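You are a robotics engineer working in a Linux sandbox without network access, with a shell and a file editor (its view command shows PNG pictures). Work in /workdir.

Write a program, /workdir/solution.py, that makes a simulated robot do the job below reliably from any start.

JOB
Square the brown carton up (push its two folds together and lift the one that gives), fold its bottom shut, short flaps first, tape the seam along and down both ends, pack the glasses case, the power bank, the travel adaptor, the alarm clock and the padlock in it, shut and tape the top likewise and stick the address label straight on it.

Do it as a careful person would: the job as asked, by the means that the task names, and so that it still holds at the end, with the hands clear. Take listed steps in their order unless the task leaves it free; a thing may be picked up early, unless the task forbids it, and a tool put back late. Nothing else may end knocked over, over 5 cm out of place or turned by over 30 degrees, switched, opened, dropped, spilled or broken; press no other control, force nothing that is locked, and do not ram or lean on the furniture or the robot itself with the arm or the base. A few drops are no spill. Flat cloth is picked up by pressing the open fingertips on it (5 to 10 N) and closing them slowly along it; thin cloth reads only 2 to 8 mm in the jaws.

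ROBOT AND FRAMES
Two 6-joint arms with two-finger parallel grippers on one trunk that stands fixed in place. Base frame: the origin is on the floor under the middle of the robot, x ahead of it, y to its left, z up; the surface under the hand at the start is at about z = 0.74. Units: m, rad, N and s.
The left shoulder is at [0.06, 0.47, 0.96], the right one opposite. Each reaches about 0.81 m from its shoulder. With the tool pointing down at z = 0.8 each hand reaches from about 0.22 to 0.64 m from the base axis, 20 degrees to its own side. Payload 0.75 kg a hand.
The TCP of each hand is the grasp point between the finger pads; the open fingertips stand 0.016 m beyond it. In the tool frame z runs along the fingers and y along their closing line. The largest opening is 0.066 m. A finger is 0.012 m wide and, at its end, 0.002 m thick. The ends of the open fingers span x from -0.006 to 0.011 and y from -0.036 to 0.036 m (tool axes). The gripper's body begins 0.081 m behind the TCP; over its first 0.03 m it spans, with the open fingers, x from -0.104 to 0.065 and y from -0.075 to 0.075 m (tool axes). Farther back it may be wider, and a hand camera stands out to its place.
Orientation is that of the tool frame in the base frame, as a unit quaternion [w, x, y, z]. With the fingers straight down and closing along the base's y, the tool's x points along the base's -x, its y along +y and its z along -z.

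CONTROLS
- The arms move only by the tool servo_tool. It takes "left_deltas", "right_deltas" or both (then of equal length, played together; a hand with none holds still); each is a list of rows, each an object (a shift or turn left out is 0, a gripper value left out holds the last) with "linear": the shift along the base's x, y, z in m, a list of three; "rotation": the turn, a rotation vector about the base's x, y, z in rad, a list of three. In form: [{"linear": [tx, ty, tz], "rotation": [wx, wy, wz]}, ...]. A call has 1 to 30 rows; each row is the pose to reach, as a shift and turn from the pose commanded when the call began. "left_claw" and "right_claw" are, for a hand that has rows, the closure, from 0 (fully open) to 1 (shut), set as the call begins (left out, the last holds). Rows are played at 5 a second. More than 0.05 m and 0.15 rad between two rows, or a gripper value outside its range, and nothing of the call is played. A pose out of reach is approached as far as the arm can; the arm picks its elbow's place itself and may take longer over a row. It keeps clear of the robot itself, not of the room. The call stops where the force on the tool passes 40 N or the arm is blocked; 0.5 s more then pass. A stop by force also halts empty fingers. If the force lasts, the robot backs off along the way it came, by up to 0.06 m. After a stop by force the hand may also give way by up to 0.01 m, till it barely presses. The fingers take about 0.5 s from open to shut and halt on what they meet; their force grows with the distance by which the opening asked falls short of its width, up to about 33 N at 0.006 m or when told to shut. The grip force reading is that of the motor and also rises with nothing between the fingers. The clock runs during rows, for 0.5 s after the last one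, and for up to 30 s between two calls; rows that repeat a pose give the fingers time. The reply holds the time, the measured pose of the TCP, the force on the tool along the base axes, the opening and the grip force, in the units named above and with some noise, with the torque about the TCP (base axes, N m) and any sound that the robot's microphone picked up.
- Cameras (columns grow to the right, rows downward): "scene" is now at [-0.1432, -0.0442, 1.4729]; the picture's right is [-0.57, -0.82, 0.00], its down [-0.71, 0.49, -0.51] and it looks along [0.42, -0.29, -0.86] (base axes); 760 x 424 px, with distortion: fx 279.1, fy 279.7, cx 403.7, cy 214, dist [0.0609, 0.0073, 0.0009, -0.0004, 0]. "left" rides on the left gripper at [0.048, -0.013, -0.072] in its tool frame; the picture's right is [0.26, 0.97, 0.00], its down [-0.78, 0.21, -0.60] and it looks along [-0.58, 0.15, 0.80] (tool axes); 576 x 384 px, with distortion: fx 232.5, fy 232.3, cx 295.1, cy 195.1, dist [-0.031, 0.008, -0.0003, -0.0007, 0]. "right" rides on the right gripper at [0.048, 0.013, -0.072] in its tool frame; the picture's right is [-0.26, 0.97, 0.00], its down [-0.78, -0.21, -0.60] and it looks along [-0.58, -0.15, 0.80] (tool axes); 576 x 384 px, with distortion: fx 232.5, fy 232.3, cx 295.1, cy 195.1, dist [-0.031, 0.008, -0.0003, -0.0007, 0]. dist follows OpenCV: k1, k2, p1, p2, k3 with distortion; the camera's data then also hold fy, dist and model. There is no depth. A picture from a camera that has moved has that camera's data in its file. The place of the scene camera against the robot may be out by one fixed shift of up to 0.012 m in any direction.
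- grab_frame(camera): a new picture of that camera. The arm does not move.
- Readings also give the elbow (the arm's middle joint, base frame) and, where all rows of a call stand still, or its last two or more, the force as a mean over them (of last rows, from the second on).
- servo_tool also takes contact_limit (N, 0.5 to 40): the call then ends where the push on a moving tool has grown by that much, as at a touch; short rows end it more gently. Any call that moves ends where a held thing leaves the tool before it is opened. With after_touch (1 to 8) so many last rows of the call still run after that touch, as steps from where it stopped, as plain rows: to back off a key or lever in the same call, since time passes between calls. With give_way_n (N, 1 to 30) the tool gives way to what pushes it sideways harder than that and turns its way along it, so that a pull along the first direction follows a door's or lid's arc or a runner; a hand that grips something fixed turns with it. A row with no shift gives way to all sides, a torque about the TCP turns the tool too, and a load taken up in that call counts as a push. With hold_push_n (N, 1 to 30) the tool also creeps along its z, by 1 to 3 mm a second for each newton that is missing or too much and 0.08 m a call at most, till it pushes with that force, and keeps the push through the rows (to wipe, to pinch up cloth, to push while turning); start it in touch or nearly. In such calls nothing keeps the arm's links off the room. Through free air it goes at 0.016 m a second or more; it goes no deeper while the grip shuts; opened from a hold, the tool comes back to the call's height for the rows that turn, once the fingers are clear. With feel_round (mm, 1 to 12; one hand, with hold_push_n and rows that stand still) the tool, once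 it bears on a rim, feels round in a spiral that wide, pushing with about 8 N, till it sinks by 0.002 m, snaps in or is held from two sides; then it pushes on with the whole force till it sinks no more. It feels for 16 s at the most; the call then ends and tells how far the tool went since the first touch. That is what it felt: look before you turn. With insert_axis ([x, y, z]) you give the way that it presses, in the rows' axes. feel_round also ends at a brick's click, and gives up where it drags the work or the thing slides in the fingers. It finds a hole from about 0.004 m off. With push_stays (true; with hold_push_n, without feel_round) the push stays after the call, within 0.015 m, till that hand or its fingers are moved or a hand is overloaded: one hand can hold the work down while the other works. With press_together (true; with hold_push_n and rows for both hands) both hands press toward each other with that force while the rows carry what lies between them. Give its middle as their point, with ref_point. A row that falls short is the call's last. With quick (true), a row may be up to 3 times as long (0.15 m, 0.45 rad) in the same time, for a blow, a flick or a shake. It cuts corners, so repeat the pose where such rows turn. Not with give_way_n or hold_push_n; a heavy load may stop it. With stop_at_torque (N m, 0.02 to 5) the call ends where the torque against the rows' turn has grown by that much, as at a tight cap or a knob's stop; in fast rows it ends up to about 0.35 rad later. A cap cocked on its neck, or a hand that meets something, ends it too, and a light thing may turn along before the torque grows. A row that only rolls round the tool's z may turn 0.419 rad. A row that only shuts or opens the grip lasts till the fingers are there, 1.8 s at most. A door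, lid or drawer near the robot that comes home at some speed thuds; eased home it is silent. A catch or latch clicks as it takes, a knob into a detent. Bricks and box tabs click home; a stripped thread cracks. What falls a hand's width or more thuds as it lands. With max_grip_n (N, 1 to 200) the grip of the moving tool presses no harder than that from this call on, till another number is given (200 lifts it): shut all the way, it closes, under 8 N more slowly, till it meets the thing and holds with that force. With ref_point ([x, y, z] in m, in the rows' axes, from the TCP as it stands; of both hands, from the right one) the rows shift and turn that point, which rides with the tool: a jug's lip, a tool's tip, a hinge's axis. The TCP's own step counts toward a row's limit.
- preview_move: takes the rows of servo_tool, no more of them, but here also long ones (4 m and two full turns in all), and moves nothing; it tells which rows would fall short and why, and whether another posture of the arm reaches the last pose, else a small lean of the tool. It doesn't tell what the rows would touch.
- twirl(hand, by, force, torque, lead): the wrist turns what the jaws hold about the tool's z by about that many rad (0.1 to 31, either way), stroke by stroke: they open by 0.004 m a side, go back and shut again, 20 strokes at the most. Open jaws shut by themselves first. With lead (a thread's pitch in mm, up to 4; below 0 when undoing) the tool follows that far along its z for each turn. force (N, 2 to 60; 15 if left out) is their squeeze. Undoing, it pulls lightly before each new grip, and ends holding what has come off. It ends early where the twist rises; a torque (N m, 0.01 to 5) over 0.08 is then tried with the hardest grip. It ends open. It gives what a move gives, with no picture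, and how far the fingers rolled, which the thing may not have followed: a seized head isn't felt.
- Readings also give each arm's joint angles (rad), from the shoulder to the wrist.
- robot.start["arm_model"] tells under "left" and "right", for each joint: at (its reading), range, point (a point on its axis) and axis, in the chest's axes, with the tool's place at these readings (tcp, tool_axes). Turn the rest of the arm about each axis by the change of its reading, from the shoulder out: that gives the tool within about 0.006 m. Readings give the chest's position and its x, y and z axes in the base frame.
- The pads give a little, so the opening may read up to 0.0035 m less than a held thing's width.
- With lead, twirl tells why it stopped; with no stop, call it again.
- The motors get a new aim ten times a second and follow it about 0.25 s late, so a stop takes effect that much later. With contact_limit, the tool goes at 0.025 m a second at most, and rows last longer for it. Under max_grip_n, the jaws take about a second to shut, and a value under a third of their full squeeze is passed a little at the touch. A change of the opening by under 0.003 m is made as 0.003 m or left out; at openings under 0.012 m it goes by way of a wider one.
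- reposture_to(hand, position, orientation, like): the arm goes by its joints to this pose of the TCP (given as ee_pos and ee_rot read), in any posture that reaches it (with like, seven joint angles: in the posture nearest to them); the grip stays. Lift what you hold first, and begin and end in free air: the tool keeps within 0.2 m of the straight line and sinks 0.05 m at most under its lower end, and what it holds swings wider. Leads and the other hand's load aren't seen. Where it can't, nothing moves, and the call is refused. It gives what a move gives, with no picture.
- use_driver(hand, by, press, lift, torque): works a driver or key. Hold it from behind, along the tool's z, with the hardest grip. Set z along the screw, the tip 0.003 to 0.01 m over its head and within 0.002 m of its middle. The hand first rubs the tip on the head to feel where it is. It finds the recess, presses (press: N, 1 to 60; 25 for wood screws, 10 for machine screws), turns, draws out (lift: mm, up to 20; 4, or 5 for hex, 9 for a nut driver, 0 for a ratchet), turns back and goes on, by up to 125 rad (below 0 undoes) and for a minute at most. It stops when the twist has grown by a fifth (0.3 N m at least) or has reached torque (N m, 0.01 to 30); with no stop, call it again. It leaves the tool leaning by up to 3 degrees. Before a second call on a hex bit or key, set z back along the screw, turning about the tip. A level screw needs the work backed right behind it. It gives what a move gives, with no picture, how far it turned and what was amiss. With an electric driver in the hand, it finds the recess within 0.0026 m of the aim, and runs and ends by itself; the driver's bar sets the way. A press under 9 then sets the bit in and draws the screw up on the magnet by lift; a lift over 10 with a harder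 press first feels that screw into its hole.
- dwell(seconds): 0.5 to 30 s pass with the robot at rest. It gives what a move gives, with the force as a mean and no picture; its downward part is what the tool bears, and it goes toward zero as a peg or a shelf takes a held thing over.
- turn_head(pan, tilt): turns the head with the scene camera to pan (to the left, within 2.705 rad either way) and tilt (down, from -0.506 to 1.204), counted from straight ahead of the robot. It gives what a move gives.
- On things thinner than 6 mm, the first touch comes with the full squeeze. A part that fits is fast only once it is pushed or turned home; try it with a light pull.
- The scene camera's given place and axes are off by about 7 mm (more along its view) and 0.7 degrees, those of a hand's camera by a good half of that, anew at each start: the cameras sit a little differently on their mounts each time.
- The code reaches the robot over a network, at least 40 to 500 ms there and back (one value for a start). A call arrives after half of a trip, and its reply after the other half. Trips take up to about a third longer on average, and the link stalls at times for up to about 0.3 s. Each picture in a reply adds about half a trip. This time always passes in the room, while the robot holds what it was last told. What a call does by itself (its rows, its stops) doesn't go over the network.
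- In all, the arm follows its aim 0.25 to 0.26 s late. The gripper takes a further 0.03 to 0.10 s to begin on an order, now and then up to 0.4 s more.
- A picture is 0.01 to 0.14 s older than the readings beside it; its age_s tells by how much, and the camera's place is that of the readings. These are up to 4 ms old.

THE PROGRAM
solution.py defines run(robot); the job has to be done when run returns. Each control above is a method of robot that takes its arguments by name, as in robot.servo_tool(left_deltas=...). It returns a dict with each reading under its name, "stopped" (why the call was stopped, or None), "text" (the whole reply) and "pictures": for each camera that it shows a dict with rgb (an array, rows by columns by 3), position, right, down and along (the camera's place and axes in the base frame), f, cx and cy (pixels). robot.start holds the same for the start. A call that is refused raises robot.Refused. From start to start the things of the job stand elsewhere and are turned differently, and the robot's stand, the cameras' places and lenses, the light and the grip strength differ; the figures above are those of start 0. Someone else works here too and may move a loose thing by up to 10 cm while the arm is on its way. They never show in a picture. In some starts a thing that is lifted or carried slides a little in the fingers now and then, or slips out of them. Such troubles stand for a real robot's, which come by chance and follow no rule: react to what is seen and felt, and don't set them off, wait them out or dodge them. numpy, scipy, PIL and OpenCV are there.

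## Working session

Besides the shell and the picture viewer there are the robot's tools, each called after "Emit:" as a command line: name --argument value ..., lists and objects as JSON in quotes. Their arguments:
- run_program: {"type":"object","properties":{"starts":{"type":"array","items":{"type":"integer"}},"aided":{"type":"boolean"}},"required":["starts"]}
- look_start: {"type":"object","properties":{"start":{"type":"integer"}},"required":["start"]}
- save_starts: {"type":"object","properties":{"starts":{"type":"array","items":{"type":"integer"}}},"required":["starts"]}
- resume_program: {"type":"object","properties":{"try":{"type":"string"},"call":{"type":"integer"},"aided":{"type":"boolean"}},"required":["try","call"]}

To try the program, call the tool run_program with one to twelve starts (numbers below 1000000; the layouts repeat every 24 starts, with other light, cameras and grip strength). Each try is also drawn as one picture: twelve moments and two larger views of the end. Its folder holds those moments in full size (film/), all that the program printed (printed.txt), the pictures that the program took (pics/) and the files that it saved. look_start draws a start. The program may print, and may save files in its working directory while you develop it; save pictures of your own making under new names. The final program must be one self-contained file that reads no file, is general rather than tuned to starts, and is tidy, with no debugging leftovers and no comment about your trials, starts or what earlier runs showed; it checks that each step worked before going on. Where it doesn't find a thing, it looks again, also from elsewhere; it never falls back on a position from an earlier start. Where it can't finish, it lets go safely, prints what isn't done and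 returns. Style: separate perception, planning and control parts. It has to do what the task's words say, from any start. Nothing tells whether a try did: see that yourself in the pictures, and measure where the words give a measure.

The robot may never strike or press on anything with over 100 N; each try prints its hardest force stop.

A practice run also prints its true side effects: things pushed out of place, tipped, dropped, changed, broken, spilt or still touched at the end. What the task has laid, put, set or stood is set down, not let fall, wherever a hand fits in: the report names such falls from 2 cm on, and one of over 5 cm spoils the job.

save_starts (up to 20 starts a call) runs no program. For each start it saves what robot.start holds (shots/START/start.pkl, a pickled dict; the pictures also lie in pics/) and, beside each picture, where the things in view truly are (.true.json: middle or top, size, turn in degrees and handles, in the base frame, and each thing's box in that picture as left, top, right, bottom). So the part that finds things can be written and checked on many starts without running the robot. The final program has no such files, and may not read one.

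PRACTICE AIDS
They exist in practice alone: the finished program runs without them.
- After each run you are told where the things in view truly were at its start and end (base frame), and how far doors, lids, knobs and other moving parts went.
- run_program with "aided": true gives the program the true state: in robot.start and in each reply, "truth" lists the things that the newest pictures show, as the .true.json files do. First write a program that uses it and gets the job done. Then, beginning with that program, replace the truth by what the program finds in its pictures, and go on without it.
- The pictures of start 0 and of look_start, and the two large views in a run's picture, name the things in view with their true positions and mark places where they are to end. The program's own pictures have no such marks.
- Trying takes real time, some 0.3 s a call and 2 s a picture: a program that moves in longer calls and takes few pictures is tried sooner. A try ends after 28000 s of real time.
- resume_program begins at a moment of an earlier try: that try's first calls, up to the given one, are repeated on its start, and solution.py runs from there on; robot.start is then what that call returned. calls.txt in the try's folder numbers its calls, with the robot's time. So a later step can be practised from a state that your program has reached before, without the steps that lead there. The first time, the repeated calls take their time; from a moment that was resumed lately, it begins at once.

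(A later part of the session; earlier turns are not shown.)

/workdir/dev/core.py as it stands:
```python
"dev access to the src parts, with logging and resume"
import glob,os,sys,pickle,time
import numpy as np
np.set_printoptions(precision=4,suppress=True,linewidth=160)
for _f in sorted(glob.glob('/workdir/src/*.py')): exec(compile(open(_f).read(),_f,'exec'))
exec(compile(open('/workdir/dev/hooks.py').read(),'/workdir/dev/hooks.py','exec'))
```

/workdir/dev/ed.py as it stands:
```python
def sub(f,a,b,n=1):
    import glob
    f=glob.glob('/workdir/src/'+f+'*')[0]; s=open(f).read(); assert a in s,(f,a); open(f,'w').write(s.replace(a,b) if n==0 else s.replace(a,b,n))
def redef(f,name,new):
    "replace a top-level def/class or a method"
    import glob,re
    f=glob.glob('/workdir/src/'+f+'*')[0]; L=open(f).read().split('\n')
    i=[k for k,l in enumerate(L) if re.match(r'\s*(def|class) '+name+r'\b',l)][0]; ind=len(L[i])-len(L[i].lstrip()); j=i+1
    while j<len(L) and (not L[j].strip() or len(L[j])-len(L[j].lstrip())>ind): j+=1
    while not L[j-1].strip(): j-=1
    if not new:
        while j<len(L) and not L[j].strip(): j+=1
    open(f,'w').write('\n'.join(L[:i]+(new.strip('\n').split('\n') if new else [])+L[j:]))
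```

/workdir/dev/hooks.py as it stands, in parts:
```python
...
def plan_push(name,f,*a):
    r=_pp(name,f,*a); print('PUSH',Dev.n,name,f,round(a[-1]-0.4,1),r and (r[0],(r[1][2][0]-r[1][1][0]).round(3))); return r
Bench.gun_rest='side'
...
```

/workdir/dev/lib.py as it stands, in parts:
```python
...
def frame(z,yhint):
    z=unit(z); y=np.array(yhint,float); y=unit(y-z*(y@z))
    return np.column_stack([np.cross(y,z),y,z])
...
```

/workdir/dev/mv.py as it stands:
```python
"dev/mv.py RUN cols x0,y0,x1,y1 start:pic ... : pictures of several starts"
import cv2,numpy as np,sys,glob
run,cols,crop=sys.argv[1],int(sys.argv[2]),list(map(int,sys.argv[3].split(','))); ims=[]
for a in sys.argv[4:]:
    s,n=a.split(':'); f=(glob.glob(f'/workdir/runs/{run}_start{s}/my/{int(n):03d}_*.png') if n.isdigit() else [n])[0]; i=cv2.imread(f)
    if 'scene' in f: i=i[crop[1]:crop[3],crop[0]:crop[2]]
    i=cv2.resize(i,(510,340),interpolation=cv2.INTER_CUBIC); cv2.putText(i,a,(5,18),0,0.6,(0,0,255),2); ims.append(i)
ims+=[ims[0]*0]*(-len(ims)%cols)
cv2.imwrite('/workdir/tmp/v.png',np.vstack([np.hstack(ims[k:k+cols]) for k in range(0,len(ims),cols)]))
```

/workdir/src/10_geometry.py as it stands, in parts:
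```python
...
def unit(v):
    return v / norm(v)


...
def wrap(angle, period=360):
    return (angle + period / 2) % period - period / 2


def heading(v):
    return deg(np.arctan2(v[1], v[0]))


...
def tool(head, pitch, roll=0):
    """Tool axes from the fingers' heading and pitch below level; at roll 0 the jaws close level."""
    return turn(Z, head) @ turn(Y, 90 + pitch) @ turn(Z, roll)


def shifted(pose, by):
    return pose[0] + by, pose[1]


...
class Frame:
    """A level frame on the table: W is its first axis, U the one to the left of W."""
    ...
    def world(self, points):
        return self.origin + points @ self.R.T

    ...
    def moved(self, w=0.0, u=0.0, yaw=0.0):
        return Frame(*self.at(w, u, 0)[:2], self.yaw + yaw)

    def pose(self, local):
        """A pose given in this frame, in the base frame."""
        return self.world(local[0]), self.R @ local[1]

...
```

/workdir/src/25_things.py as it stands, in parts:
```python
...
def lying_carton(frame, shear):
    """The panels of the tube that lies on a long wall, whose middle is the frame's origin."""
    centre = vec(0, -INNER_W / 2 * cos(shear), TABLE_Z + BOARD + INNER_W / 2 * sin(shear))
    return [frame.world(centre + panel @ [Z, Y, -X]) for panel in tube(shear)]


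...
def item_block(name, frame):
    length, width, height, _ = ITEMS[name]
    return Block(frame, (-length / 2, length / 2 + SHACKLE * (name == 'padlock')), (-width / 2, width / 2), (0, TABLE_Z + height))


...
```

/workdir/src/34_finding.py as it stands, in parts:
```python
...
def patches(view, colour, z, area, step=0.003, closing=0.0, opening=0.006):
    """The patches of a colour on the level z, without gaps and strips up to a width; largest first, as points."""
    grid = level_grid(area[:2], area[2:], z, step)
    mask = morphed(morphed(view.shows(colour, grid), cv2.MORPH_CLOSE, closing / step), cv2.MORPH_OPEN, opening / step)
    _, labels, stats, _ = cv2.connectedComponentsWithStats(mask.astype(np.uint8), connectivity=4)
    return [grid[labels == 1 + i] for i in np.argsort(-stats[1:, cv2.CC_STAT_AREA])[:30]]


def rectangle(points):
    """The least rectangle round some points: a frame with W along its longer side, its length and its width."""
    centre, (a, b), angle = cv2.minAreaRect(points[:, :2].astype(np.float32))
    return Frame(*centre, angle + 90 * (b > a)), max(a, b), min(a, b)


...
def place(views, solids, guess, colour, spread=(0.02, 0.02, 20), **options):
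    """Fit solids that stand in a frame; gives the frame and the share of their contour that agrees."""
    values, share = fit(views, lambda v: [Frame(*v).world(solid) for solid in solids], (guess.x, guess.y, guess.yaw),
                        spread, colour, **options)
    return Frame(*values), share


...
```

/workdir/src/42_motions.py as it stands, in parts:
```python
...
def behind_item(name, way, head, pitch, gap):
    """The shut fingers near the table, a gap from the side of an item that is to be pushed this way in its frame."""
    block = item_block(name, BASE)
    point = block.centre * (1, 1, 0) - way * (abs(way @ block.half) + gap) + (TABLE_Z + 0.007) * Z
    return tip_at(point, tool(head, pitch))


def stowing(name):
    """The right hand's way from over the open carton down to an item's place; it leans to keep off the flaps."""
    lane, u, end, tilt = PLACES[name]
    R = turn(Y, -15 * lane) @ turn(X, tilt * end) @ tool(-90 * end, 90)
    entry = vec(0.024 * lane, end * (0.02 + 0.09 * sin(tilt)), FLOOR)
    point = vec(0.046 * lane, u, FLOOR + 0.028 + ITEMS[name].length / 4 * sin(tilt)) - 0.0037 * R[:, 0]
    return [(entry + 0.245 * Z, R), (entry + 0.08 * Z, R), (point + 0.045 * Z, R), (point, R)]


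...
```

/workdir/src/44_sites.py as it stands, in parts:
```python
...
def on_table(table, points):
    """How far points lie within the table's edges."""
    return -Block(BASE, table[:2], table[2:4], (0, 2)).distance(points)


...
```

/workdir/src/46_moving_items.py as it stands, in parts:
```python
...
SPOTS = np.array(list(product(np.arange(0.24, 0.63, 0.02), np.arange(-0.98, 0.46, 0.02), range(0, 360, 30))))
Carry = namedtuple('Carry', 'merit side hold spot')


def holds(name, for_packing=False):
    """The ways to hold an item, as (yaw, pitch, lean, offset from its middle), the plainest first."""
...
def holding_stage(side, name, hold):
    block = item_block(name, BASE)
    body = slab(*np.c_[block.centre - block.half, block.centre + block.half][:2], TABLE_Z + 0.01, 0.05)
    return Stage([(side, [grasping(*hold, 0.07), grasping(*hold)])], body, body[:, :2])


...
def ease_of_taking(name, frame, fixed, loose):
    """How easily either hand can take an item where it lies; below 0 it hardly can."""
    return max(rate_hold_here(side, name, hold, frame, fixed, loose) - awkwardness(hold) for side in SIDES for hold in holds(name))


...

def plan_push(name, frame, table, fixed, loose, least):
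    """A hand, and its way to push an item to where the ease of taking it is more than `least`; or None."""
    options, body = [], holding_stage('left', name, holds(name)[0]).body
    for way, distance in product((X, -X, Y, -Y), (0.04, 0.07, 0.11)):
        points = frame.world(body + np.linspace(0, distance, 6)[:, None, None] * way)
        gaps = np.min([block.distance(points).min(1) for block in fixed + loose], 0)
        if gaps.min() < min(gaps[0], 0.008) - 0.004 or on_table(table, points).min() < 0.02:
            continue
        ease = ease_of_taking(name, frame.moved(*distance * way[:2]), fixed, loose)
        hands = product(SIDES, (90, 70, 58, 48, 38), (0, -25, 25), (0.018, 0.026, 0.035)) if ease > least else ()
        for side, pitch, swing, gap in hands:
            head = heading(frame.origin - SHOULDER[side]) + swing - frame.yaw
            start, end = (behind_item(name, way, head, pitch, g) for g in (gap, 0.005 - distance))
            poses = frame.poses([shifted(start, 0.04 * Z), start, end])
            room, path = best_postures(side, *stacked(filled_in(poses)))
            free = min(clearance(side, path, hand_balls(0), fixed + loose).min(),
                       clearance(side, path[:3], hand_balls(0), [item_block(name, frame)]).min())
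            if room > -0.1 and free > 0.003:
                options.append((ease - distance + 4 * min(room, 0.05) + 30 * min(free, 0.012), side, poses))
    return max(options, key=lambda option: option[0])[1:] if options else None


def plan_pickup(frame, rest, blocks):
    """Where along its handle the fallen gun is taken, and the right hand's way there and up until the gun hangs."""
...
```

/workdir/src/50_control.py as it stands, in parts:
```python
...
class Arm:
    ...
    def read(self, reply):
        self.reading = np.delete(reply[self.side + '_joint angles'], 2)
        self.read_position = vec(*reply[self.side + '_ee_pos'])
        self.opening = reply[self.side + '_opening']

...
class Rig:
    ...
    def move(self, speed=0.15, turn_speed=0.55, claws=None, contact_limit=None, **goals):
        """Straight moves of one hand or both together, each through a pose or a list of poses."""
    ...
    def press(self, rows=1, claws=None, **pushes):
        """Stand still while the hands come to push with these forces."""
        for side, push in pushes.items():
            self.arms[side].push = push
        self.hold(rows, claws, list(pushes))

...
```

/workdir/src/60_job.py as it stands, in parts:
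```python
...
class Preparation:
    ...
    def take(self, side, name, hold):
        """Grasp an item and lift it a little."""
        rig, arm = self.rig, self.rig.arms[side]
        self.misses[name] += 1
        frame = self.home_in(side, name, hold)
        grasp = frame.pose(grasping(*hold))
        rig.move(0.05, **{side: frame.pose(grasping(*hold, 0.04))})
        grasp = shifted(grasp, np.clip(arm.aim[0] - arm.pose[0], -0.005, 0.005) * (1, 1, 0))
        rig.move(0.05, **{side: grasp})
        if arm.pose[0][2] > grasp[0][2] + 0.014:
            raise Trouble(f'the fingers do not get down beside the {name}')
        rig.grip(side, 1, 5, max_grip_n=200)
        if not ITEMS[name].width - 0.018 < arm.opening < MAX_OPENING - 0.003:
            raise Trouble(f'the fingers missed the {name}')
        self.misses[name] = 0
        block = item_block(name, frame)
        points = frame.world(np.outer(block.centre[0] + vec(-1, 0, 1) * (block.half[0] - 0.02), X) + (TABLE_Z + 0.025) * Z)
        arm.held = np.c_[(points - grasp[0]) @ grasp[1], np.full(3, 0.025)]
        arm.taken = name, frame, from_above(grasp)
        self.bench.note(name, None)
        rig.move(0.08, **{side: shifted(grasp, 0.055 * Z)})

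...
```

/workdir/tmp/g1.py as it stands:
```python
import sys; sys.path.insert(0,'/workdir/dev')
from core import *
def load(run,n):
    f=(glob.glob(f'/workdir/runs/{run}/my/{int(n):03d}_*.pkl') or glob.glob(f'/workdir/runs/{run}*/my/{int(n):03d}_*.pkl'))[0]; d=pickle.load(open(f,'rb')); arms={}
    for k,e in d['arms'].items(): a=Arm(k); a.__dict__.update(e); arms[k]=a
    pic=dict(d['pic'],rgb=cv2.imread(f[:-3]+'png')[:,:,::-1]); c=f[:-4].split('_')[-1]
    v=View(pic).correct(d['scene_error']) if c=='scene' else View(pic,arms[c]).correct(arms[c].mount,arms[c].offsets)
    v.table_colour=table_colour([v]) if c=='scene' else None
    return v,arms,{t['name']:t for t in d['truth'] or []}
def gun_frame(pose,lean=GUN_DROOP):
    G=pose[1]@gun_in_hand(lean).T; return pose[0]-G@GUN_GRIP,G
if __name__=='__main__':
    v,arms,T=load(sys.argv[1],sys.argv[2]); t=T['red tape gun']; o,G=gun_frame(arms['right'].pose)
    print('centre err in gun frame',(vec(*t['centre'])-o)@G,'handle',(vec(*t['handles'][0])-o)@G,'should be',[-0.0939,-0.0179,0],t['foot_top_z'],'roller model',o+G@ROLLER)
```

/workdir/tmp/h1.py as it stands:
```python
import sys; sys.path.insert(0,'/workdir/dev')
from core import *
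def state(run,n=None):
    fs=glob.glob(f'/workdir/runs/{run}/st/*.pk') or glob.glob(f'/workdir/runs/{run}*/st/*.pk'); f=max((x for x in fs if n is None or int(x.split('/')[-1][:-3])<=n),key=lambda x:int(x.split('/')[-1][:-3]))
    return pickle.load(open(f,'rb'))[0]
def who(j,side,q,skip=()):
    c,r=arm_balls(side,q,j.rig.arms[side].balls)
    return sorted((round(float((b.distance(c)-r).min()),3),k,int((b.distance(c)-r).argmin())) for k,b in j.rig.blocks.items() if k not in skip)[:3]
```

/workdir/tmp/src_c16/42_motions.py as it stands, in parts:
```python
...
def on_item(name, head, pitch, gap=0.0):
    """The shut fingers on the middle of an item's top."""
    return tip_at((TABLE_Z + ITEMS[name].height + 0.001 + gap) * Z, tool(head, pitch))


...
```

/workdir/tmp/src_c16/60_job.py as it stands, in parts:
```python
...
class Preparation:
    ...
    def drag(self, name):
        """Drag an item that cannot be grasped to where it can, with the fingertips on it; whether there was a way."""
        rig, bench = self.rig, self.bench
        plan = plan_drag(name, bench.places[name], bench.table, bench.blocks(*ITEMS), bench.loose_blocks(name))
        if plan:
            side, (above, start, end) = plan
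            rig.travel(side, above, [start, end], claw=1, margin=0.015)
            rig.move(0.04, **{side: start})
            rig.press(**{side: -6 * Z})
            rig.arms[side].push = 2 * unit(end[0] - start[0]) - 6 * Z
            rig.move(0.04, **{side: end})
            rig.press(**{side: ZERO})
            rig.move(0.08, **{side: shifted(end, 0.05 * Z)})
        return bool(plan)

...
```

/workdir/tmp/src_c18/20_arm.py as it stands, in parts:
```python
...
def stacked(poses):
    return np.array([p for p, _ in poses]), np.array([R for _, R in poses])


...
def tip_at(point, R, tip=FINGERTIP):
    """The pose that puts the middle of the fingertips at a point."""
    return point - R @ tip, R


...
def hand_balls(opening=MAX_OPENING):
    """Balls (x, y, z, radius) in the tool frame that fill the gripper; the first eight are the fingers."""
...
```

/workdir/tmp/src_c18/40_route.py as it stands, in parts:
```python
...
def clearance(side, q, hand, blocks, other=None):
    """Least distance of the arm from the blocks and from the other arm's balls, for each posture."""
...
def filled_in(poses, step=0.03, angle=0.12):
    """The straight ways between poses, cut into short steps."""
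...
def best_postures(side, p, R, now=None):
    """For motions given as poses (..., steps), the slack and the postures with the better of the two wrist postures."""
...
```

```bash
cd /workdir && sed -n '/    def carry/,/    def make_room/p' src/60_job.py; sed -n '/^def behind_item/,/^$/p;/^def on_flat_carton/,/^$/p;/^def grasping/,/^$/p' src/42_motions.py; sed -n '/^def tool(/,/^$/p;/^def tip_at/,/^$/p' src/*.py; sed -n '/^ITEMS/,/}/p' src/25_things.py; sed -n '/def slide_flat/,/    def square/p' src/62_erecting.py; sed -n '/^def hand_balls/,/^$/p' src/*.py
```

```text
    def carry(self, name, wanted, by_stages=True):
        """Bring an item to one of the spots that are wanted, or at least to the other hand; whether there was a way."""
        bench = self.bench
        if self.nudge(name):
            return True
        move = plan_move(name, bench.places[name], wanted, bench.in_view(), bench.table, bench.blocks(*ITEMS),
                         bench.loose_blocks(name), by_stages)
        if move:
            self.withdraw(SIDES[move.side == 'left'])
            self.take(move.side, name, move.hold)
            self.set_down(move.side, name, move.spot, from_above(move.spot.pose(grasping(*move.hold))))
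        return bool(move)

    def nudge(self, name):
        """Push an item that is hard to grasp, or was missed twice, to a better place; whether that was done."""
        rig, bench = self.rig, self.bench
        frame, fixed, loose = bench.places[name], bench.blocks(*ITEMS), bench.loose_blocks(name)
        ease = -0.4 if self.misses[name] > 1 else ease_of_taking(name, frame, fixed, loose)
        plan = ease < 0.1 and plan_push(name, frame, bench.table, fixed, loose, ease + 0.4)
        if plan:
            side, (above, start, end) = plan
            self.misses[name] = 0
            self.withdraw(SIDES[side == 'left'])
            rig.travel(side, above, [start, end], claw=1, margin=0.015)
            rig.move(0.04, **{side: [start, end]})
            rig.move(0.06, **{side: shifted(end, 0.01 * unit(start[0] - end[0]) + 0.05 * Z)})
        return bool(plan)

    def for_packing(self, name, spots, carton):
        """Which spots let the right hand take an item for packing while the carton stands open in this frame."""
        blocks = self.bench.blocks('carton', name) + [open_carton_block(carton)]
        return rate_holds('right', name, holds(name, True), spots, self.bench.table, blocks) > 0.7

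    def flat_slide(self):
        return plan_flat_slide(self.carton, self.plan['square'][1], self.bench.table, self.bench.fixed_blocks())

    def make_room(self):
def on_flat_carton(side, u, frame):
    """An open hand pressed on the flat carton; the farther off that lies, the more it leans toward its shoulder."""
    point = vec(-0.015, u, 0.751)
    reach = frame.world(point) - SHOULDER[side]
    return tip_at(point, tool(heading(reach) - frame.yaw, np.interp(norm(reach[:2]), (0.3, 0.45, 0.7), (85, 70, 42))))

def grasping(yaw, pitch, lean, offset, back=0.0):
    """A hold on an item, in the item's frame; the jaws close across its length if yaw is 0 or 180."""
    R = turn(Z, yaw) @ turn(X, lean) @ tool(0, pitch)
    point, _ = tip_at((TABLE_Z + 0.003 + 0.02 * abs(sin(lean))) * Z, R, vec(0.0037, 0, 0.016 * sin(pitch)))
    return point * (0, 0, 1) - (0.0037 * R[:, 0]) * (1, 1, 0) + offset * X - back * R[:, 2], R

def behind_item(name, way, head, pitch, gap):
    """The shut fingers near the table, a gap from the side of an item that is to be pushed this way in its frame."""
    block = item_block(name, BASE)
    point = block.centre * (1, 1, 0) - way * (abs(way @ block.half) + gap) + (TABLE_Z + 0.007) * Z
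    return tip_at(point, tool(head, pitch))

def tool(head, pitch, roll=0):
    """Tool axes from the fingers' heading and pitch below level; at roll 0 the jaws close level."""
    return turn(Z, head) @ turn(Y, 90 + pitch) @ turn(Z, roll)

def tip_at(point, R, tip=FINGERTIP):
    """The pose that puts the middle of the fingertips at a point."""
    return point - R @ tip, R

ITEMS = {'glasses case': Item(0.14, 0.052, 0.034, 0.008), 'power bank': Item(0.092, 0.048, 0.022, 0.005),
         'travel adaptor': Item(0.048, 0.048, 0.038, 0.004), 'alarm clock': Item(0.056, 0.054, 0.025, 0.004),
         'padlock': Item(0.037, 0.038, 0.018, 0.002)}
    def slide_flat(self):
        """Slide the flat carton to where both hands can work on its folds."""
        rig = self.rig
        for leniency in (0, 0, 0, 0.2, 0.4, 0.6):
            self.find_flat()
            if self.suits('square', 0.7, leniency):
                return
            frames, hands = self.flat_slide()[0]
            ways = {side: [frame.pose(pose) for frame in frames] for side, pose in hands.items()}
            for side, way in ways.items():
                rig.travel(side, shifted(way[0], 0.04 * Z), way, claw=0)
            rig.move(0.05, **{side: way[0] for side, way in ways.items()})
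            rig.press(**dict.fromkeys(ways, -12 / len(ways) * Z))
            for side, way in ways.items():
                rig.arms[side].push = rig.arms[side].push + 4 / len(ways) * unit(way[-1][0] - way[0][0])
            rig.move(0.06, 0.25, **ways)
            rig.press(**dict.fromkeys(ways, ZERO))
            self.bench.note('carton', frames[-1], lying_carton(frames[-1], 2))
            rig.move(0.1, **{side: shifted(way[-1], 0.05 * Z) for side, way in ways.items()})
        raise Trouble('the flat carton does not slide into place')

    def square(self):
def hand_balls(opening=MAX_OPENING):
    """Balls (x, y, z, radius) in the tool frame that fill the gripper; the first eight are the fingers."""
    fingers = [(x, s * (opening / 2 + y), z, r) for x, y, z, r in
               ((0.004, 0.001, 0.011, 0.005), (0.003, 0.005, -0.004, 0.008),
                (0.002, 0.011, -0.024, 0.014), (0.0, 0.011, -0.05, 0.022)) for s in (1, -1)]
    rail = [(0, y, -0.093, 0.02) for y in (-0.058, -0.03, 0, 0.03, 0.058)]
    cameras = [(-0.082, 0, -0.105, 0.028), (-0.045, 0, -0.12, 0.02), (0.05, 0.01, -0.085, 0.017),
               (0.05, -0.01, -0.085, 0.017)]
    motors = [(0, 0, -0.13, 0.035), (0, 0, -0.165, 0.035), (0, 0, -0.2, 0.038)]
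    return np.array(fingers + rail + cameras + motors)
```

```bash
cd /workdir && cat > tmp/e.py <<'E'
import sys; sys.path.insert(0,'/workdir/dev')
from ed import *
sub('42','''def stowing(name):''','''def on_item(name, head, pitch):
    """The shut fingers on the middle of an item's top."""
    return tip_at((TABLE_Z + ITEMS[name].height) * Z, tool(head, pitch))


def stowing(name):''')
redef('46','plan_push','''def plan_push(name, frame, table, fixed, loose, least):
    """A way to slide an item, from behind or by pressing on it, to where it can be taken with more than the least ease."""
    options, body = [], holding_stage('left', name, holds(name)[0]).body
    for way, distance in product((X, -X, Y, -Y), (0.04, 0.07, 0.11)):
        points = frame.world(body + np.linspace(0, distance, 6)[:, None, None] * way)
        gaps = np.min([block.distance(points).min(1) for block in fixed + loose], 0)
        if gaps.min() < min(gaps[0], 0.008) - 0.004 or on_table(table, points).min() < 0.02:
            continue
        ease = ease_of_taking(name, frame.moved(*distance * way[:2]), fixed, loose)
        hands = product(SIDES, (90, 70, 58, 48, 38, 30), (0, -25, 25), (None, 0.018, 0.026, 0.035)) if ease > least else ()
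        for side, pitch, swing, gap in hands:
            head = heading(frame.origin - SHOULDER[side]) + swing - frame.yaw
            start = behind_item(name, way, head, pitch, gap) if gap else on_item(name, head, pitch)
            poses = frame.poses([shifted(start, 0.04 * Z), start, shifted(start, (distance + (gap or 0.005) - 0.005) * way)])
            room, path = best_postures(side, *stacked(filled_in(poses)))
            free = clearance(side, path, hand_balls(0), fixed + loose).min()
            if gap:
                free = min(free, clearance(side, path[:3], hand_balls(0), [item_block(name, frame)]).min())
            if room > -0.1 and free > 0.003:
                merit = ease - distance + 4 * min(room, 0.05) + 30 * min(free, 0.012) - 0.2 * (not gap)
                options.append(Push(merit, side, poses, 0 if gap else 8))
    return max(options, key=lambda option: option.merit, default=None)
''')
sub('46','''Carry = namedtuple('Carry', 'merit side hold spot')
''','''Carry = namedtuple('Carry', 'merit side hold spot')
Push = namedtuple('Push', 'merit side poses downward')
''')
sub('60','''            side, (above, start, end) = plan
''','''            _, side, (above, start, end), downward = plan
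''')
sub('60','''            rig.move(0.04, **{side: [start, end]})
            rig.move(0.06, **{side: shifted(end, 0.01''','''            rig.move(0.04, **{side: start})
            rig.press(**{side: -downward * Z})
            rig.arms[side].push = downward * (0.5 * unit(end[0] - start[0]) - Z)
            rig.move(0.04, **{side: end})
            rig.press(**{side: ZERO})
            rig.move(0.06, **{side: shifted(end, 0.01''')
E
python3 tmp/e.py; sed -i "s/r and (r\[0\],(r\[1\]\[2\]\[0\]-r\[1\]\[1\]\[0\]).round(3))/r and (r.side,(r.poses[2][0]-r.poses[1][0]).round(3),r.downward,round(float(deg(np.arcsin(-r.poses[1][1][2,2])))))/" dev/hooks.py; dev/build dev 'state=(135,117,"start2023"),first=2,last=2'
```

```text
(no output)
```

Emit:
resume_program --try "135_start2023" --call 117 --aided true

```text
start 2023: the program ran to its end; ended at 395 s after 30 calls; force stops 0; side effects: none; picture: runs/138_start2023/film.png
truly, at the start (base frame, m): glasses case middle [0.435, 0.219, 0.757], turned 166.0 degrees; brown carton inside top [0.513, -0.276, 0.841], turned -93.0 degrees; power bank middle [0.385, 0.066, 0.751], turned 107.0 degrees; travel adaptor middle [0.407, -0.086, 0.759], turned -54.0 degrees; alarm clock middle [0.522, 0.024, 0.752], turned -133.0 degrees; padlock middle [0.634, -0.103, 0.749], turned 97.0 degrees; address label middle [0.64, 0.1, 0.815], turned -65.0 degrees; brown carton back bottom flap middle [0.449, -0.468, 0.752], turned to 0.0 degrees (shut 90.0, open 0.0); brown carton front bottom flap middle [0.457, -0.273, 0.742], turned to 0.0 degrees (shut 90.0, open 0.0); brown carton left bottom flap middle [0.462, -0.246, 0.749], turned to 0.0 degrees (shut 90.0, open 0.0); brown carton back wall middle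 [0.546, -0.472, 0.752], turned to 178.0 degrees (shut 90.0, open 0.0); brown carton left wall middle [0.556, -0.25, 0.749], turned to 2.0 degrees (shut 90.0, open 0.0); label feeder middle [0.656, 0.108, 0.777], turned -65.0 degrees; brown carton back top flap middle [0.643, -0.477, 0.752], turned to 0.0 degrees (shut 90.0, open 0.0); brown carton left top flap middle [0.649, -0.254, 0.749], turned to 0.0 degrees (shut 90.0, open 0.0); brown carton front top flap middle [0.652, -0.282, 0.742], turned to 0.0 degrees (shut 90.0, open 0.0)
truly, at the end (base frame, m): glasses case middle [0.435, 0.219, 0.757], turned 166.0 degrees; brown carton inside top [0.513, -0.276, 0.841], turned -93.0 degrees; power bank middle [0.371, -0.802, 0.751], turned 90.0 degrees; travel adaptor middle [0.45, -0.825, 0.759], turned -61.0 degrees; alarm clock middle [0.522, 0.024, 0.752], turned -133.0 degrees; padlock middle [0.383, -0.931, 0.749], turned 123.0 degrees; address label middle [0.64, 0.1, 0.815], turned -65.0 degrees
truly, parts that move: brown carton back bottom flap turns from 90 (shut) to 0 (open) degrees: 0 at the start, 0 to 0 on the way, 0 at the end; brown carton front bottom flap turns from 90 (shut) to 0 (open) degrees: 0 at the start, 0 to 0 on the way, 0 at the end; brown carton left bottom flap turns from 90 (shut) to 0 (open) degrees: 0 at the start, 0 to 0 on the way, 0 at the end; brown carton back wall turns from 90 (shut) to 0 (open) degrees: 178 at the start, 178 to 178 on the way, 178 at the end; brown carton left wall turns from 90 (shut) to 0 (open) degrees: 2 at the start, 2 to 2 on the way, 2 at the end; brown carton back top flap turns from 90 (shut) to 0 (open) degrees: 0 at the start, 0 to 0 on the way, 0 at the end; brown carton left top flap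 turns from 90 (shut) to 0 (open) degrees: 0 at the start, 0 to 0 on the way, 0 at the end; brown carton front top flap turns from 90 (shut) to 0 (open) degrees: 0 at the start, 0 to 0 on the way, 0 at the end
```

```bash
cd /workdir && cut -c1-135 runs/138_start2023/log.txt | grep -v " l p=" | head -40; for n in $(ls runs/138_start2023/my/*scene.pkl); do python3 -c "
import pickle,sys; d=pickle.load(open('$n','rb')); print('$n'[-14:],[(t['centre'],t['yaw']) for t in d['truth'] if t['name']=='padlock'])"; done
```

```text
STEP 2 make room 117 t=0 cpu=0
[119 t=321] r p=[ 0.174 -0.615  1.087] e=[-1  0 -2] re=[0 1 0] f=[-2  1 -4] op=0.066
PUSH 120 padlock (0.6625, -0.1021, 184.1) -0.7 ('right', array([-0.07 , -0.005,  0.   ]), 8, 48)
[122 t=333] r p=[ 0.654 -0.101  0.816] e=[-1  5  4] re=[0 0 0] f=[-14  -8   3] op=0.0
[123 t=336] r p=[ 0.656 -0.104  0.777] e=[0 3 4] re=[0 0 0] f=[-14  -8   4] op=0.0
[124 t=337] r p=[ 0.656 -0.105  0.774] e=[0 2 2] re=[0 0 0] f=[-9 -5 10] op=0.0
[125 t=340] r p=[ 0.585 -0.112  0.774] e=[-1 -1  2] re=[0 0 0] f=[12  6  4] op=0.0
[126 t=342] r p=[ 0.586 -0.11   0.776] e=[0 1 4] re=[0 0 0] f=[ 6  2 -4] op=0.0
[127 t=343] r p=[ 0.596 -0.109  0.821] e=[ 0  1 -1] re=[0 0 0] f=[ 1  1 -8] op=0.0
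[129 t=350] r p=[ 0.177 -0.617  1.09 ] e=[ 1 -1  1] re=[0 0 0] f=[ 3 -3  5] op=0.066
MOVE padlock ('right', (180, 45, -12, 0), (0.4000, -0.9200, 210.0))
[132 t=362] r p=[ 0.542 -0.099  0.81 ] e=[-1  1  4] re=[0 0 0] f=[-8 -9  4] op=0.066
[134 t=364] r p=[ 0.552 -0.099  0.799] e=[0 1 3] re=[0 0 0] f=[ -8 -10   4] op=0.0561
[136 t=366] r p=[ 0.565 -0.1    0.788] e=[1 1 3] re=[0 0 0] f=[ -9 -11   3] op=0.0561
[137 t=368] r p=[ 0.591 -0.106  0.763] e=[0 2 5] re=[0 0 0] f=[-11 -10   7] op=0.0559
[138 t=370] r p=[ 0.592 -0.106  0.763] e=[1 3 5] re=[0 0 0] f=[-6 -6  6] op=0.0392
[139 t=371] r p=[ 0.59  -0.108  0.809] e=[-2  0 -4] re=[0 0 0] f=[15 13 -8] op=0.0392
[140 t=378] r p=[ 0.649 -0.769  0.836] e=[247 149  28] re=[ -3 -12  -5] f=[ 0  0 -4] op=0.0392
[141 t=381] r p=[ 0.398 -0.918  0.807] e=[-4  0 -1] re=[0 0 0] f=[-2  3 -2] op=0.0392
[142 t=383] r p=[ 0.401 -0.919  0.762] e=[-1 -1  4] re=[0 0 0] f=[-6 12  6] op=0.0392
[143 t=385] r p=[ 0.402 -0.92   0.761] e=[ 0 -2  4] re=[0 0 0] f=[-4 11  6] op=0.0552
[144 t=386] r p=[ 0.38  -0.926  0.812] e=[ 0  0 -1] re=[0 0 0] f=[  6 -14  -8] op=0.055
[146 t=394] r p=[ 0.177 -0.617  1.09 ] e=[ 1 -1  1] re=[-1  0  0] f=[ 3 -3  4] op=0.066
DONE 147 t=394 cpu=13
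/120_scene.pkl [([0.646, -0.106, 0.749], 94.0)]
/130_scene.pkl [([0.575, -0.113, 0.749], 93.0)]
/147_scene.pkl [([0.383, -0.931, 0.749], 123.0)]
```

```bash
cd /workdir && python3 - <<'E'
import sys; sys.path.insert(0,'/workdir/dev')
from ed import *
sub('60','np.clip(arm.aim[0] - arm.pose[0], -0.005, 0.005) * (1, 1, 0))','np.clip(arm.aim[0] - arm.pose[0], -0.005, (0.005, 0.005, 0)))')
E
grep -h "^[a-z_]*: " runs/1[1-3]*/log.txt | sed 's/stopped in row [0-9]*//' | cut -c1-100 | sort | uniq -c | sort -rn | head -40; grep -l "flat carton is not" runs/1[0-3]*/log.txt runs/1[0-3]*/printed.txt; sed -n '/    def find_flat/,/^$/p' src/6*.py; sed -n '/    def fit_carton/,/^$/p' src/55_bench.py
```

```text
     57 clear_next: an arm fell short
     32 clear_next: there is no way to move the travel adaptor
     18 clear_next: the glasses case is not where it was
     16 pack_next: the travel adaptor is not under the hand
     16 pack_next: the power bank is not under the hand
     13 pack_next: the padlock is not where it was
     11 return_gun: the gun is not to be seen
     11 pack_next: the padlock is not under the hand
      9 stick_label: an arm fell short
      8 make_room: there is no way to move the travel adaptor
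      7 clear_next: there is no room for the right hand
      6 tape_shut: the seam stays partly bare
      6 tape_shut:  (right hand): the held thing left the tool; the commanded pose is now the measured one
      6 stick_label: the left arm does not reach
      6 clear_next: there is no way to move the padlock
      5 tape_shut: the roller is not to be made out
      5 tape_shut: the right arm does not reach
      5 stick_label: the label is not to be seen
      5 clear_next: the power bank is not where it was
      4 turn_over: the carton is not to be made out
      4 stick_label: the label stays on its feeder
      4 stand_up: the right arm does not reach
      4 return_gun: the tape gun is not where it was
      4 pack_next:  (right hand): the held thing left the tool; the commanded pose is now the measured one
      4 pack: the travel adaptor is not under the hand
      4 pack: the power bank is not under the hand
      4 make_room: the glasses case is not where it was
      4 fold_flaps: the carton is not to be made out
      4 clear_next:  (right hand): the held thing left the tool; the commanded pose is now the measured one
      3 tape_shut: there is no room for the right hand
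      3 tape_shut: an arm fell short
      3 slide_flat: an arm fell short
      3 slide_flat:  (right hand): the force on the tool passed its limit at 40 N (the readings are from aft
      3 pack_next:  (left hand): the held thing left the tool; the commanded pose is now the measured one
      3 make_room: the items do not get to their places
      3 make_room: items stay in the way
      3 clear_next: the power bank is not under the hand
      3 clear_next:  (left hand): the held thing left the tool; the commanded pose is now the measured one
      2 tape_shut:  (right hand): the force on the tool passed its limit at 40 N (the readings are from afte
      2 tape_shut:  (left hand): the held thing left the tool; the commanded pose is now the measured one
runs/118_start12/log.txt
runs/119_start27/printed.txt
    def find_flat(self):
        self.withdraw()
        frame = self.bench.find('carton', self.bench.look())
        if frame is None:
            raise Trouble('the flat carton is not to be seen')
        self.bench.note('carton', frame, lying_carton(frame, 2))

    def fit_carton(self, shape, guesses, spread):
        """Fit shape(frame, *rest) from each guess (x, y, yaw, *rest), note the best fit and give its rest."""
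        def solids(values):
            return shape(Frame(*values[:3]), *values[3:])
```

```bash
cd /workdir && cat runs/119_start27/printed.txt | cut -c1-200 | head; grep -n "flat carton is not" -B6 runs/118_start12/log.txt | cut -c1-140 | head -20; ls runs/119_start27/pics | grep scene.png | head -30 | tr '\n' ' '; sed -n '/^def find_flat/,/^def /p;/^def place(/,/^def /p' src/34_finding.py; sed -n '/    def find(/,/^$/p' src/55_bench.py
```

```text
slide_flat: the flat carton is not to be seen
slide_flat: the flat carton is not to be seen
slide_flat: the flat carton is not to be seen
tape_shut: stopped in row 18 (right hand): the held thing left the tool; the commanded pose is now the measured one
return_gun: the right arm does not reach
return_gun: the right arm does not reach
return_gun: the gun is not to be seen
return_gun: the right arm does not reach
return_gun: the right arm does not reach
Not done: check the tape gun, turn the carton over, pack the items, fold the top, tape the top, stick the label on, put the tape gun back
107-[128 t=317] r p=[ 0.554 -0.377  0.769] e=[0 1 2] re=[0 0 1] f=[-4  0 17] op=0.0659
108-[129 t=322] r p=[ 0.379 -0.279  0.769] e=[ 4 -9  2] re=[-1  0  0] f=[ -4 -11  22] op=0.0659
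109-[130 t=323] r p=[ 0.379 -0.274  0.769] e=[ 3 -4  2] re=[0 0 0] f=[-5 -5  9] op=0.0659
110-[131 t=324] r p=[ 0.375 -0.27   0.816] e=[ 0  0 -1] re=[0 0 0] f=[ 0 -1 -7] op=0.0659
111-[132 t=325] l p=[0.176 0.615 1.088] e=[ 1  0 -1] re=[0 0 0] f=[0 0 1] op=0.0659
112-[133 t=329] r p=[ 0.177 -0.617  1.088] e=[ 1 -1 -1] re=[0 0 0] f=[ 0  0 -6] op=0.0659
113:slide_flat: the flat carton is not to be seen
000_scene.png 007_scene.png 008_scene.png 062_scene.png 066_scene.png 085_scene.png 103_scene.png 121_scene.png 145_scene.png 152_scene.png 162_scene.png 174_scene.png 186_scene.png 198_scene.png 209_scene.png 220_scene.png 223_scene.png 233_scene.png 241_scene.png 252_scene.png 255_scene.png 273_scene.png 276_scene.png 290_scene.png 295_scene.png 313_scene.png 330_scene.png 333_scene.png 336_scene.png 355_scene.png def find_flat_carton(view, table):
    """The frame of the flat carton, or None."""
    area = table[0] + 0.012, 0.8, table[2] + 0.02, table[3] - 0.02
    for points in patches(view, is_board, TABLE_Z + 0.01, area, 0.004, 0.02, 0.16)[:2]:
        middle = rectangle(points)[0]
        guess = Frame(middle.x, middle.y, wrap(middle.yaw - 90, 180)).moved(u=INNER_W / 2)
        frame, share = place([view], lying_carton(BASE, 2), guess, is_board, (0.03, 0.03, 8), reaches=(12, 8, 4, 2))
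        if share > 0.4:
            return frame
    return None


def place(views, solids, guess, colour, spread=(0.02, 0.02, 20), **options):
def place(views, solids, guess, colour, spread=(0.02, 0.02, 20), **options):
    """Fit solids that stand in a frame; gives the frame and the share of their contour that agrees."""
    values, share = fit(views, lambda v: [Frame(*v).world(solid) for solid in solids], (guess.x, guess.y, guess.yaw),
                        spread, colour, **options)
    return Frame(*values), share


def pixels_for(view, length, point):
    def find(self, name, view, near=None):
        if name == 'carton':
            return find_flat_carton(view, self.table)
        if name == 'gun':
            return find_gun(view, self.area(near, 0.3))
        if name == 'label':
            return find_label(view, LABEL_Z, self.area(near, 0.2))
        cover = [block for key, block in self.rig.blocks.items() if key in ('feeder', 'card') and view.side is None]
        return find_item(view, name, self.area(near, 0.11 + ITEMS[name].length / 2), cover)
```

```bash
cd /workdir && python3 dev/mv.py 119 3 150,60,600,360 27:runs/119_start27/pics/145_scene.png 27:runs/119_start27/pics/162_scene.png 27:runs/119_start27/pics/174_scene.png 27:runs/119_start27/pics/186_scene.png 27:runs/119_start27/pics/198_scene.png 12:$(ls runs/118_start12/my/134_scene.png) && python3 -c "
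import cv2; i=cv2.imread('/workdir/tmp/v.png'); cv2.imwrite('/workdir/tmp/v.png',cv2.resize(i,None,fx=0.8,fy=0.8))"; sed -n '/^def patches/,/^def /p' src/34_finding.py
```

```text
def patches(view, colour, z, area, step=0.003, closing=0.0, opening=0.006):
    """The patches of a colour on the level z, without gaps and strips up to a width; largest first, as points."""
    grid = level_grid(area[:2], area[2:], z, step)
    mask = morphed(morphed(view.shows(colour, grid), cv2.MORPH_CLOSE, closing / step), cv2.MORPH_OPEN, opening / step)
    _, labels, stats, _ = cv2.connectedComponentsWithStats(mask.astype(np.uint8), connectivity=4)
    return [grid[labels == 1 + i] for i in np.argsort(-stats[1:, cv2.CC_STAT_AREA])[:30]]


def rectangle(points):
```

View /workdir/tmp/v.png

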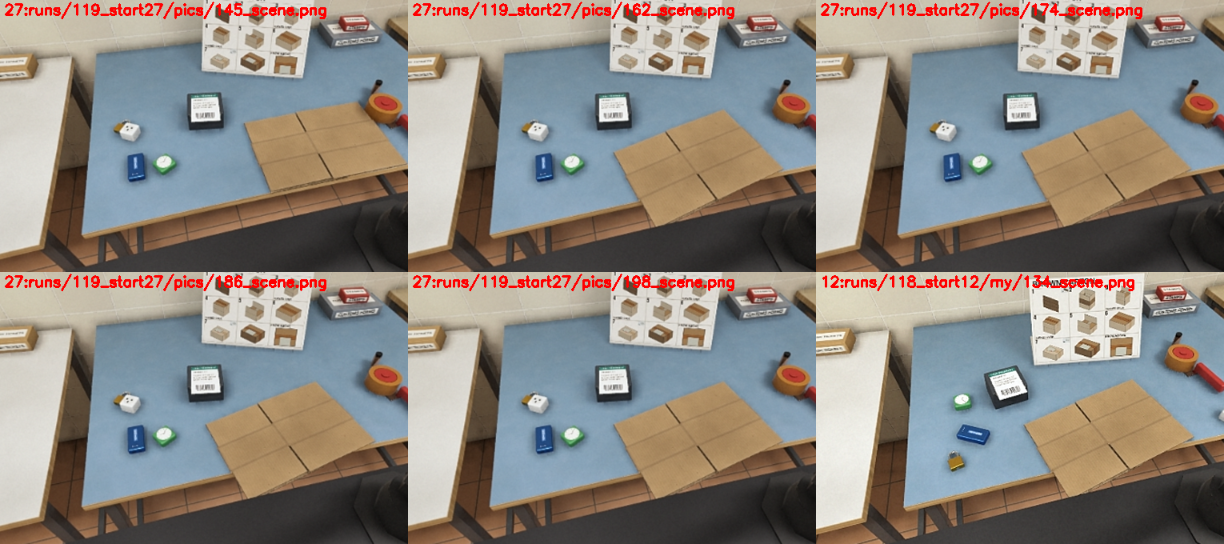

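```bash
cd /workdir/tmp && cat > t3.py <<'E'
from g1 import *
from h1 import state
def test(run,n):
    v,arms,T=load(run,n); j=state(run,n); table=j.bench.table
    area = table[0] + 0.012, 0.8, table[2] + 0.02, table[3] - 0.02; o=[]
    for points in patches(v, is_board, TABLE_Z + 0.01, area, 0.004, 0.02, 0.16)[:2]:
        middle = rectangle(points)[0]
        guess = Frame(middle.x, middle.y, wrap(middle.yaw - 90, 180)).moved(u=INNER_W / 2)
        frame, share = place([v], lying_carton(BASE, 2), guess, is_board, (0.03, 0.03, 8), reaches=(12, 8, 4, 2)); o.append(f'{guess}->{frame} {share:.2f}')
    f,s=place([v], lying_carton(BASE, 2), j.carton, is_board, (0.03, 0.03, 8), reaches=(12, 8, 4, 2)); t=T.get('brown carton left wall')
    print(run,n,o,'| known',j.carton,f,round(s,2))
test('118_start12',134)
for d in sorted(glob.glob('/workdir/runs/135*')):
    L=open(d+'/log.txt').read().split('\n'); n=[int(l.split()[-3]) for l in L if l.startswith('STEP 4')]
    if n: test(os.path.basename(d),n[0])
E
python3 t3.py | cut -c1-230
```

```text
118_start12 134 ['(0.4495, -0.2393, 0.0)->(0.4184, -0.2360, 2.2) 0.21'] | known (0.5677, -0.3472, 1.4) (0.5677, -0.3472, 1.4) 0.0
135_start2002 110 ['(0.4626, -0.2158, 0.0)->(0.4392, -0.2143, 4.8) 0.74'] | known (0.4392, -0.2143, 4.8) (0.4391, -0.2143, 4.8) 0.74
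135_start2003 99 ['(0.5123, -0.0926, 0.0)->(0.4839, -0.0913, 6.7) 0.73'] | known (0.4839, -0.0913, 6.7) (0.4838, -0.0913, 6.7) 0.74
135_start2007 130 ['(0.4086, -0.2467, 0.0)->(0.3899, -0.2463, 3.3) 0.72'] | known (0.3899, -0.2463, 3.3) (0.3898, -0.2463, 3.3) 0.71
135_start2013 185 ['(0.4166, -0.2429, 0.0)->(0.3967, -0.2439, 3.8) 0.80'] | known (0.3965, -0.2439, 3.8) (0.3964, -0.2438, 3.8) 0.81
135_start2014 163 ['(0.3901, -0.2382, 9.5)->(0.3873, -0.2397, 10.2) 0.80'] | known (0.3873, -0.2397, 10.2) (0.3873, -0.2397, 10.2) 0.8
135_start2019 141 ['(0.4488, -0.2376, 0.0)->(0.4008, -0.2380, 6.0) 0.93'] | known (0.4008, -0.2380, 6.0) (0.4007, -0.2380, 6.0) 0.92
135_start2020 132 ['(0.3910, -0.2412, 10.5)->(0.3896, -0.2413, 10.8) 0.78'] | known (0.3896, -0.2413, 10.8) (0.3896, -0.2413, 10.8) 0.8
135_start2021 144 ['(0.3669, -0.2616, 9.5)->(0.3704, -0.2614, 8.4) 0.80'] | known (0.3704, -0.2615, 8.4) (0.3705, -0.2614, 8.4) 0.79
135_start2022 122 ['(0.4210, -0.1768, 2.2)->(0.4239, -0.1757, 1.5) 0.91'] | known (0.4238, -0.1757, 1.5) (0.4239, -0.1757, 1.5) 0.91
```

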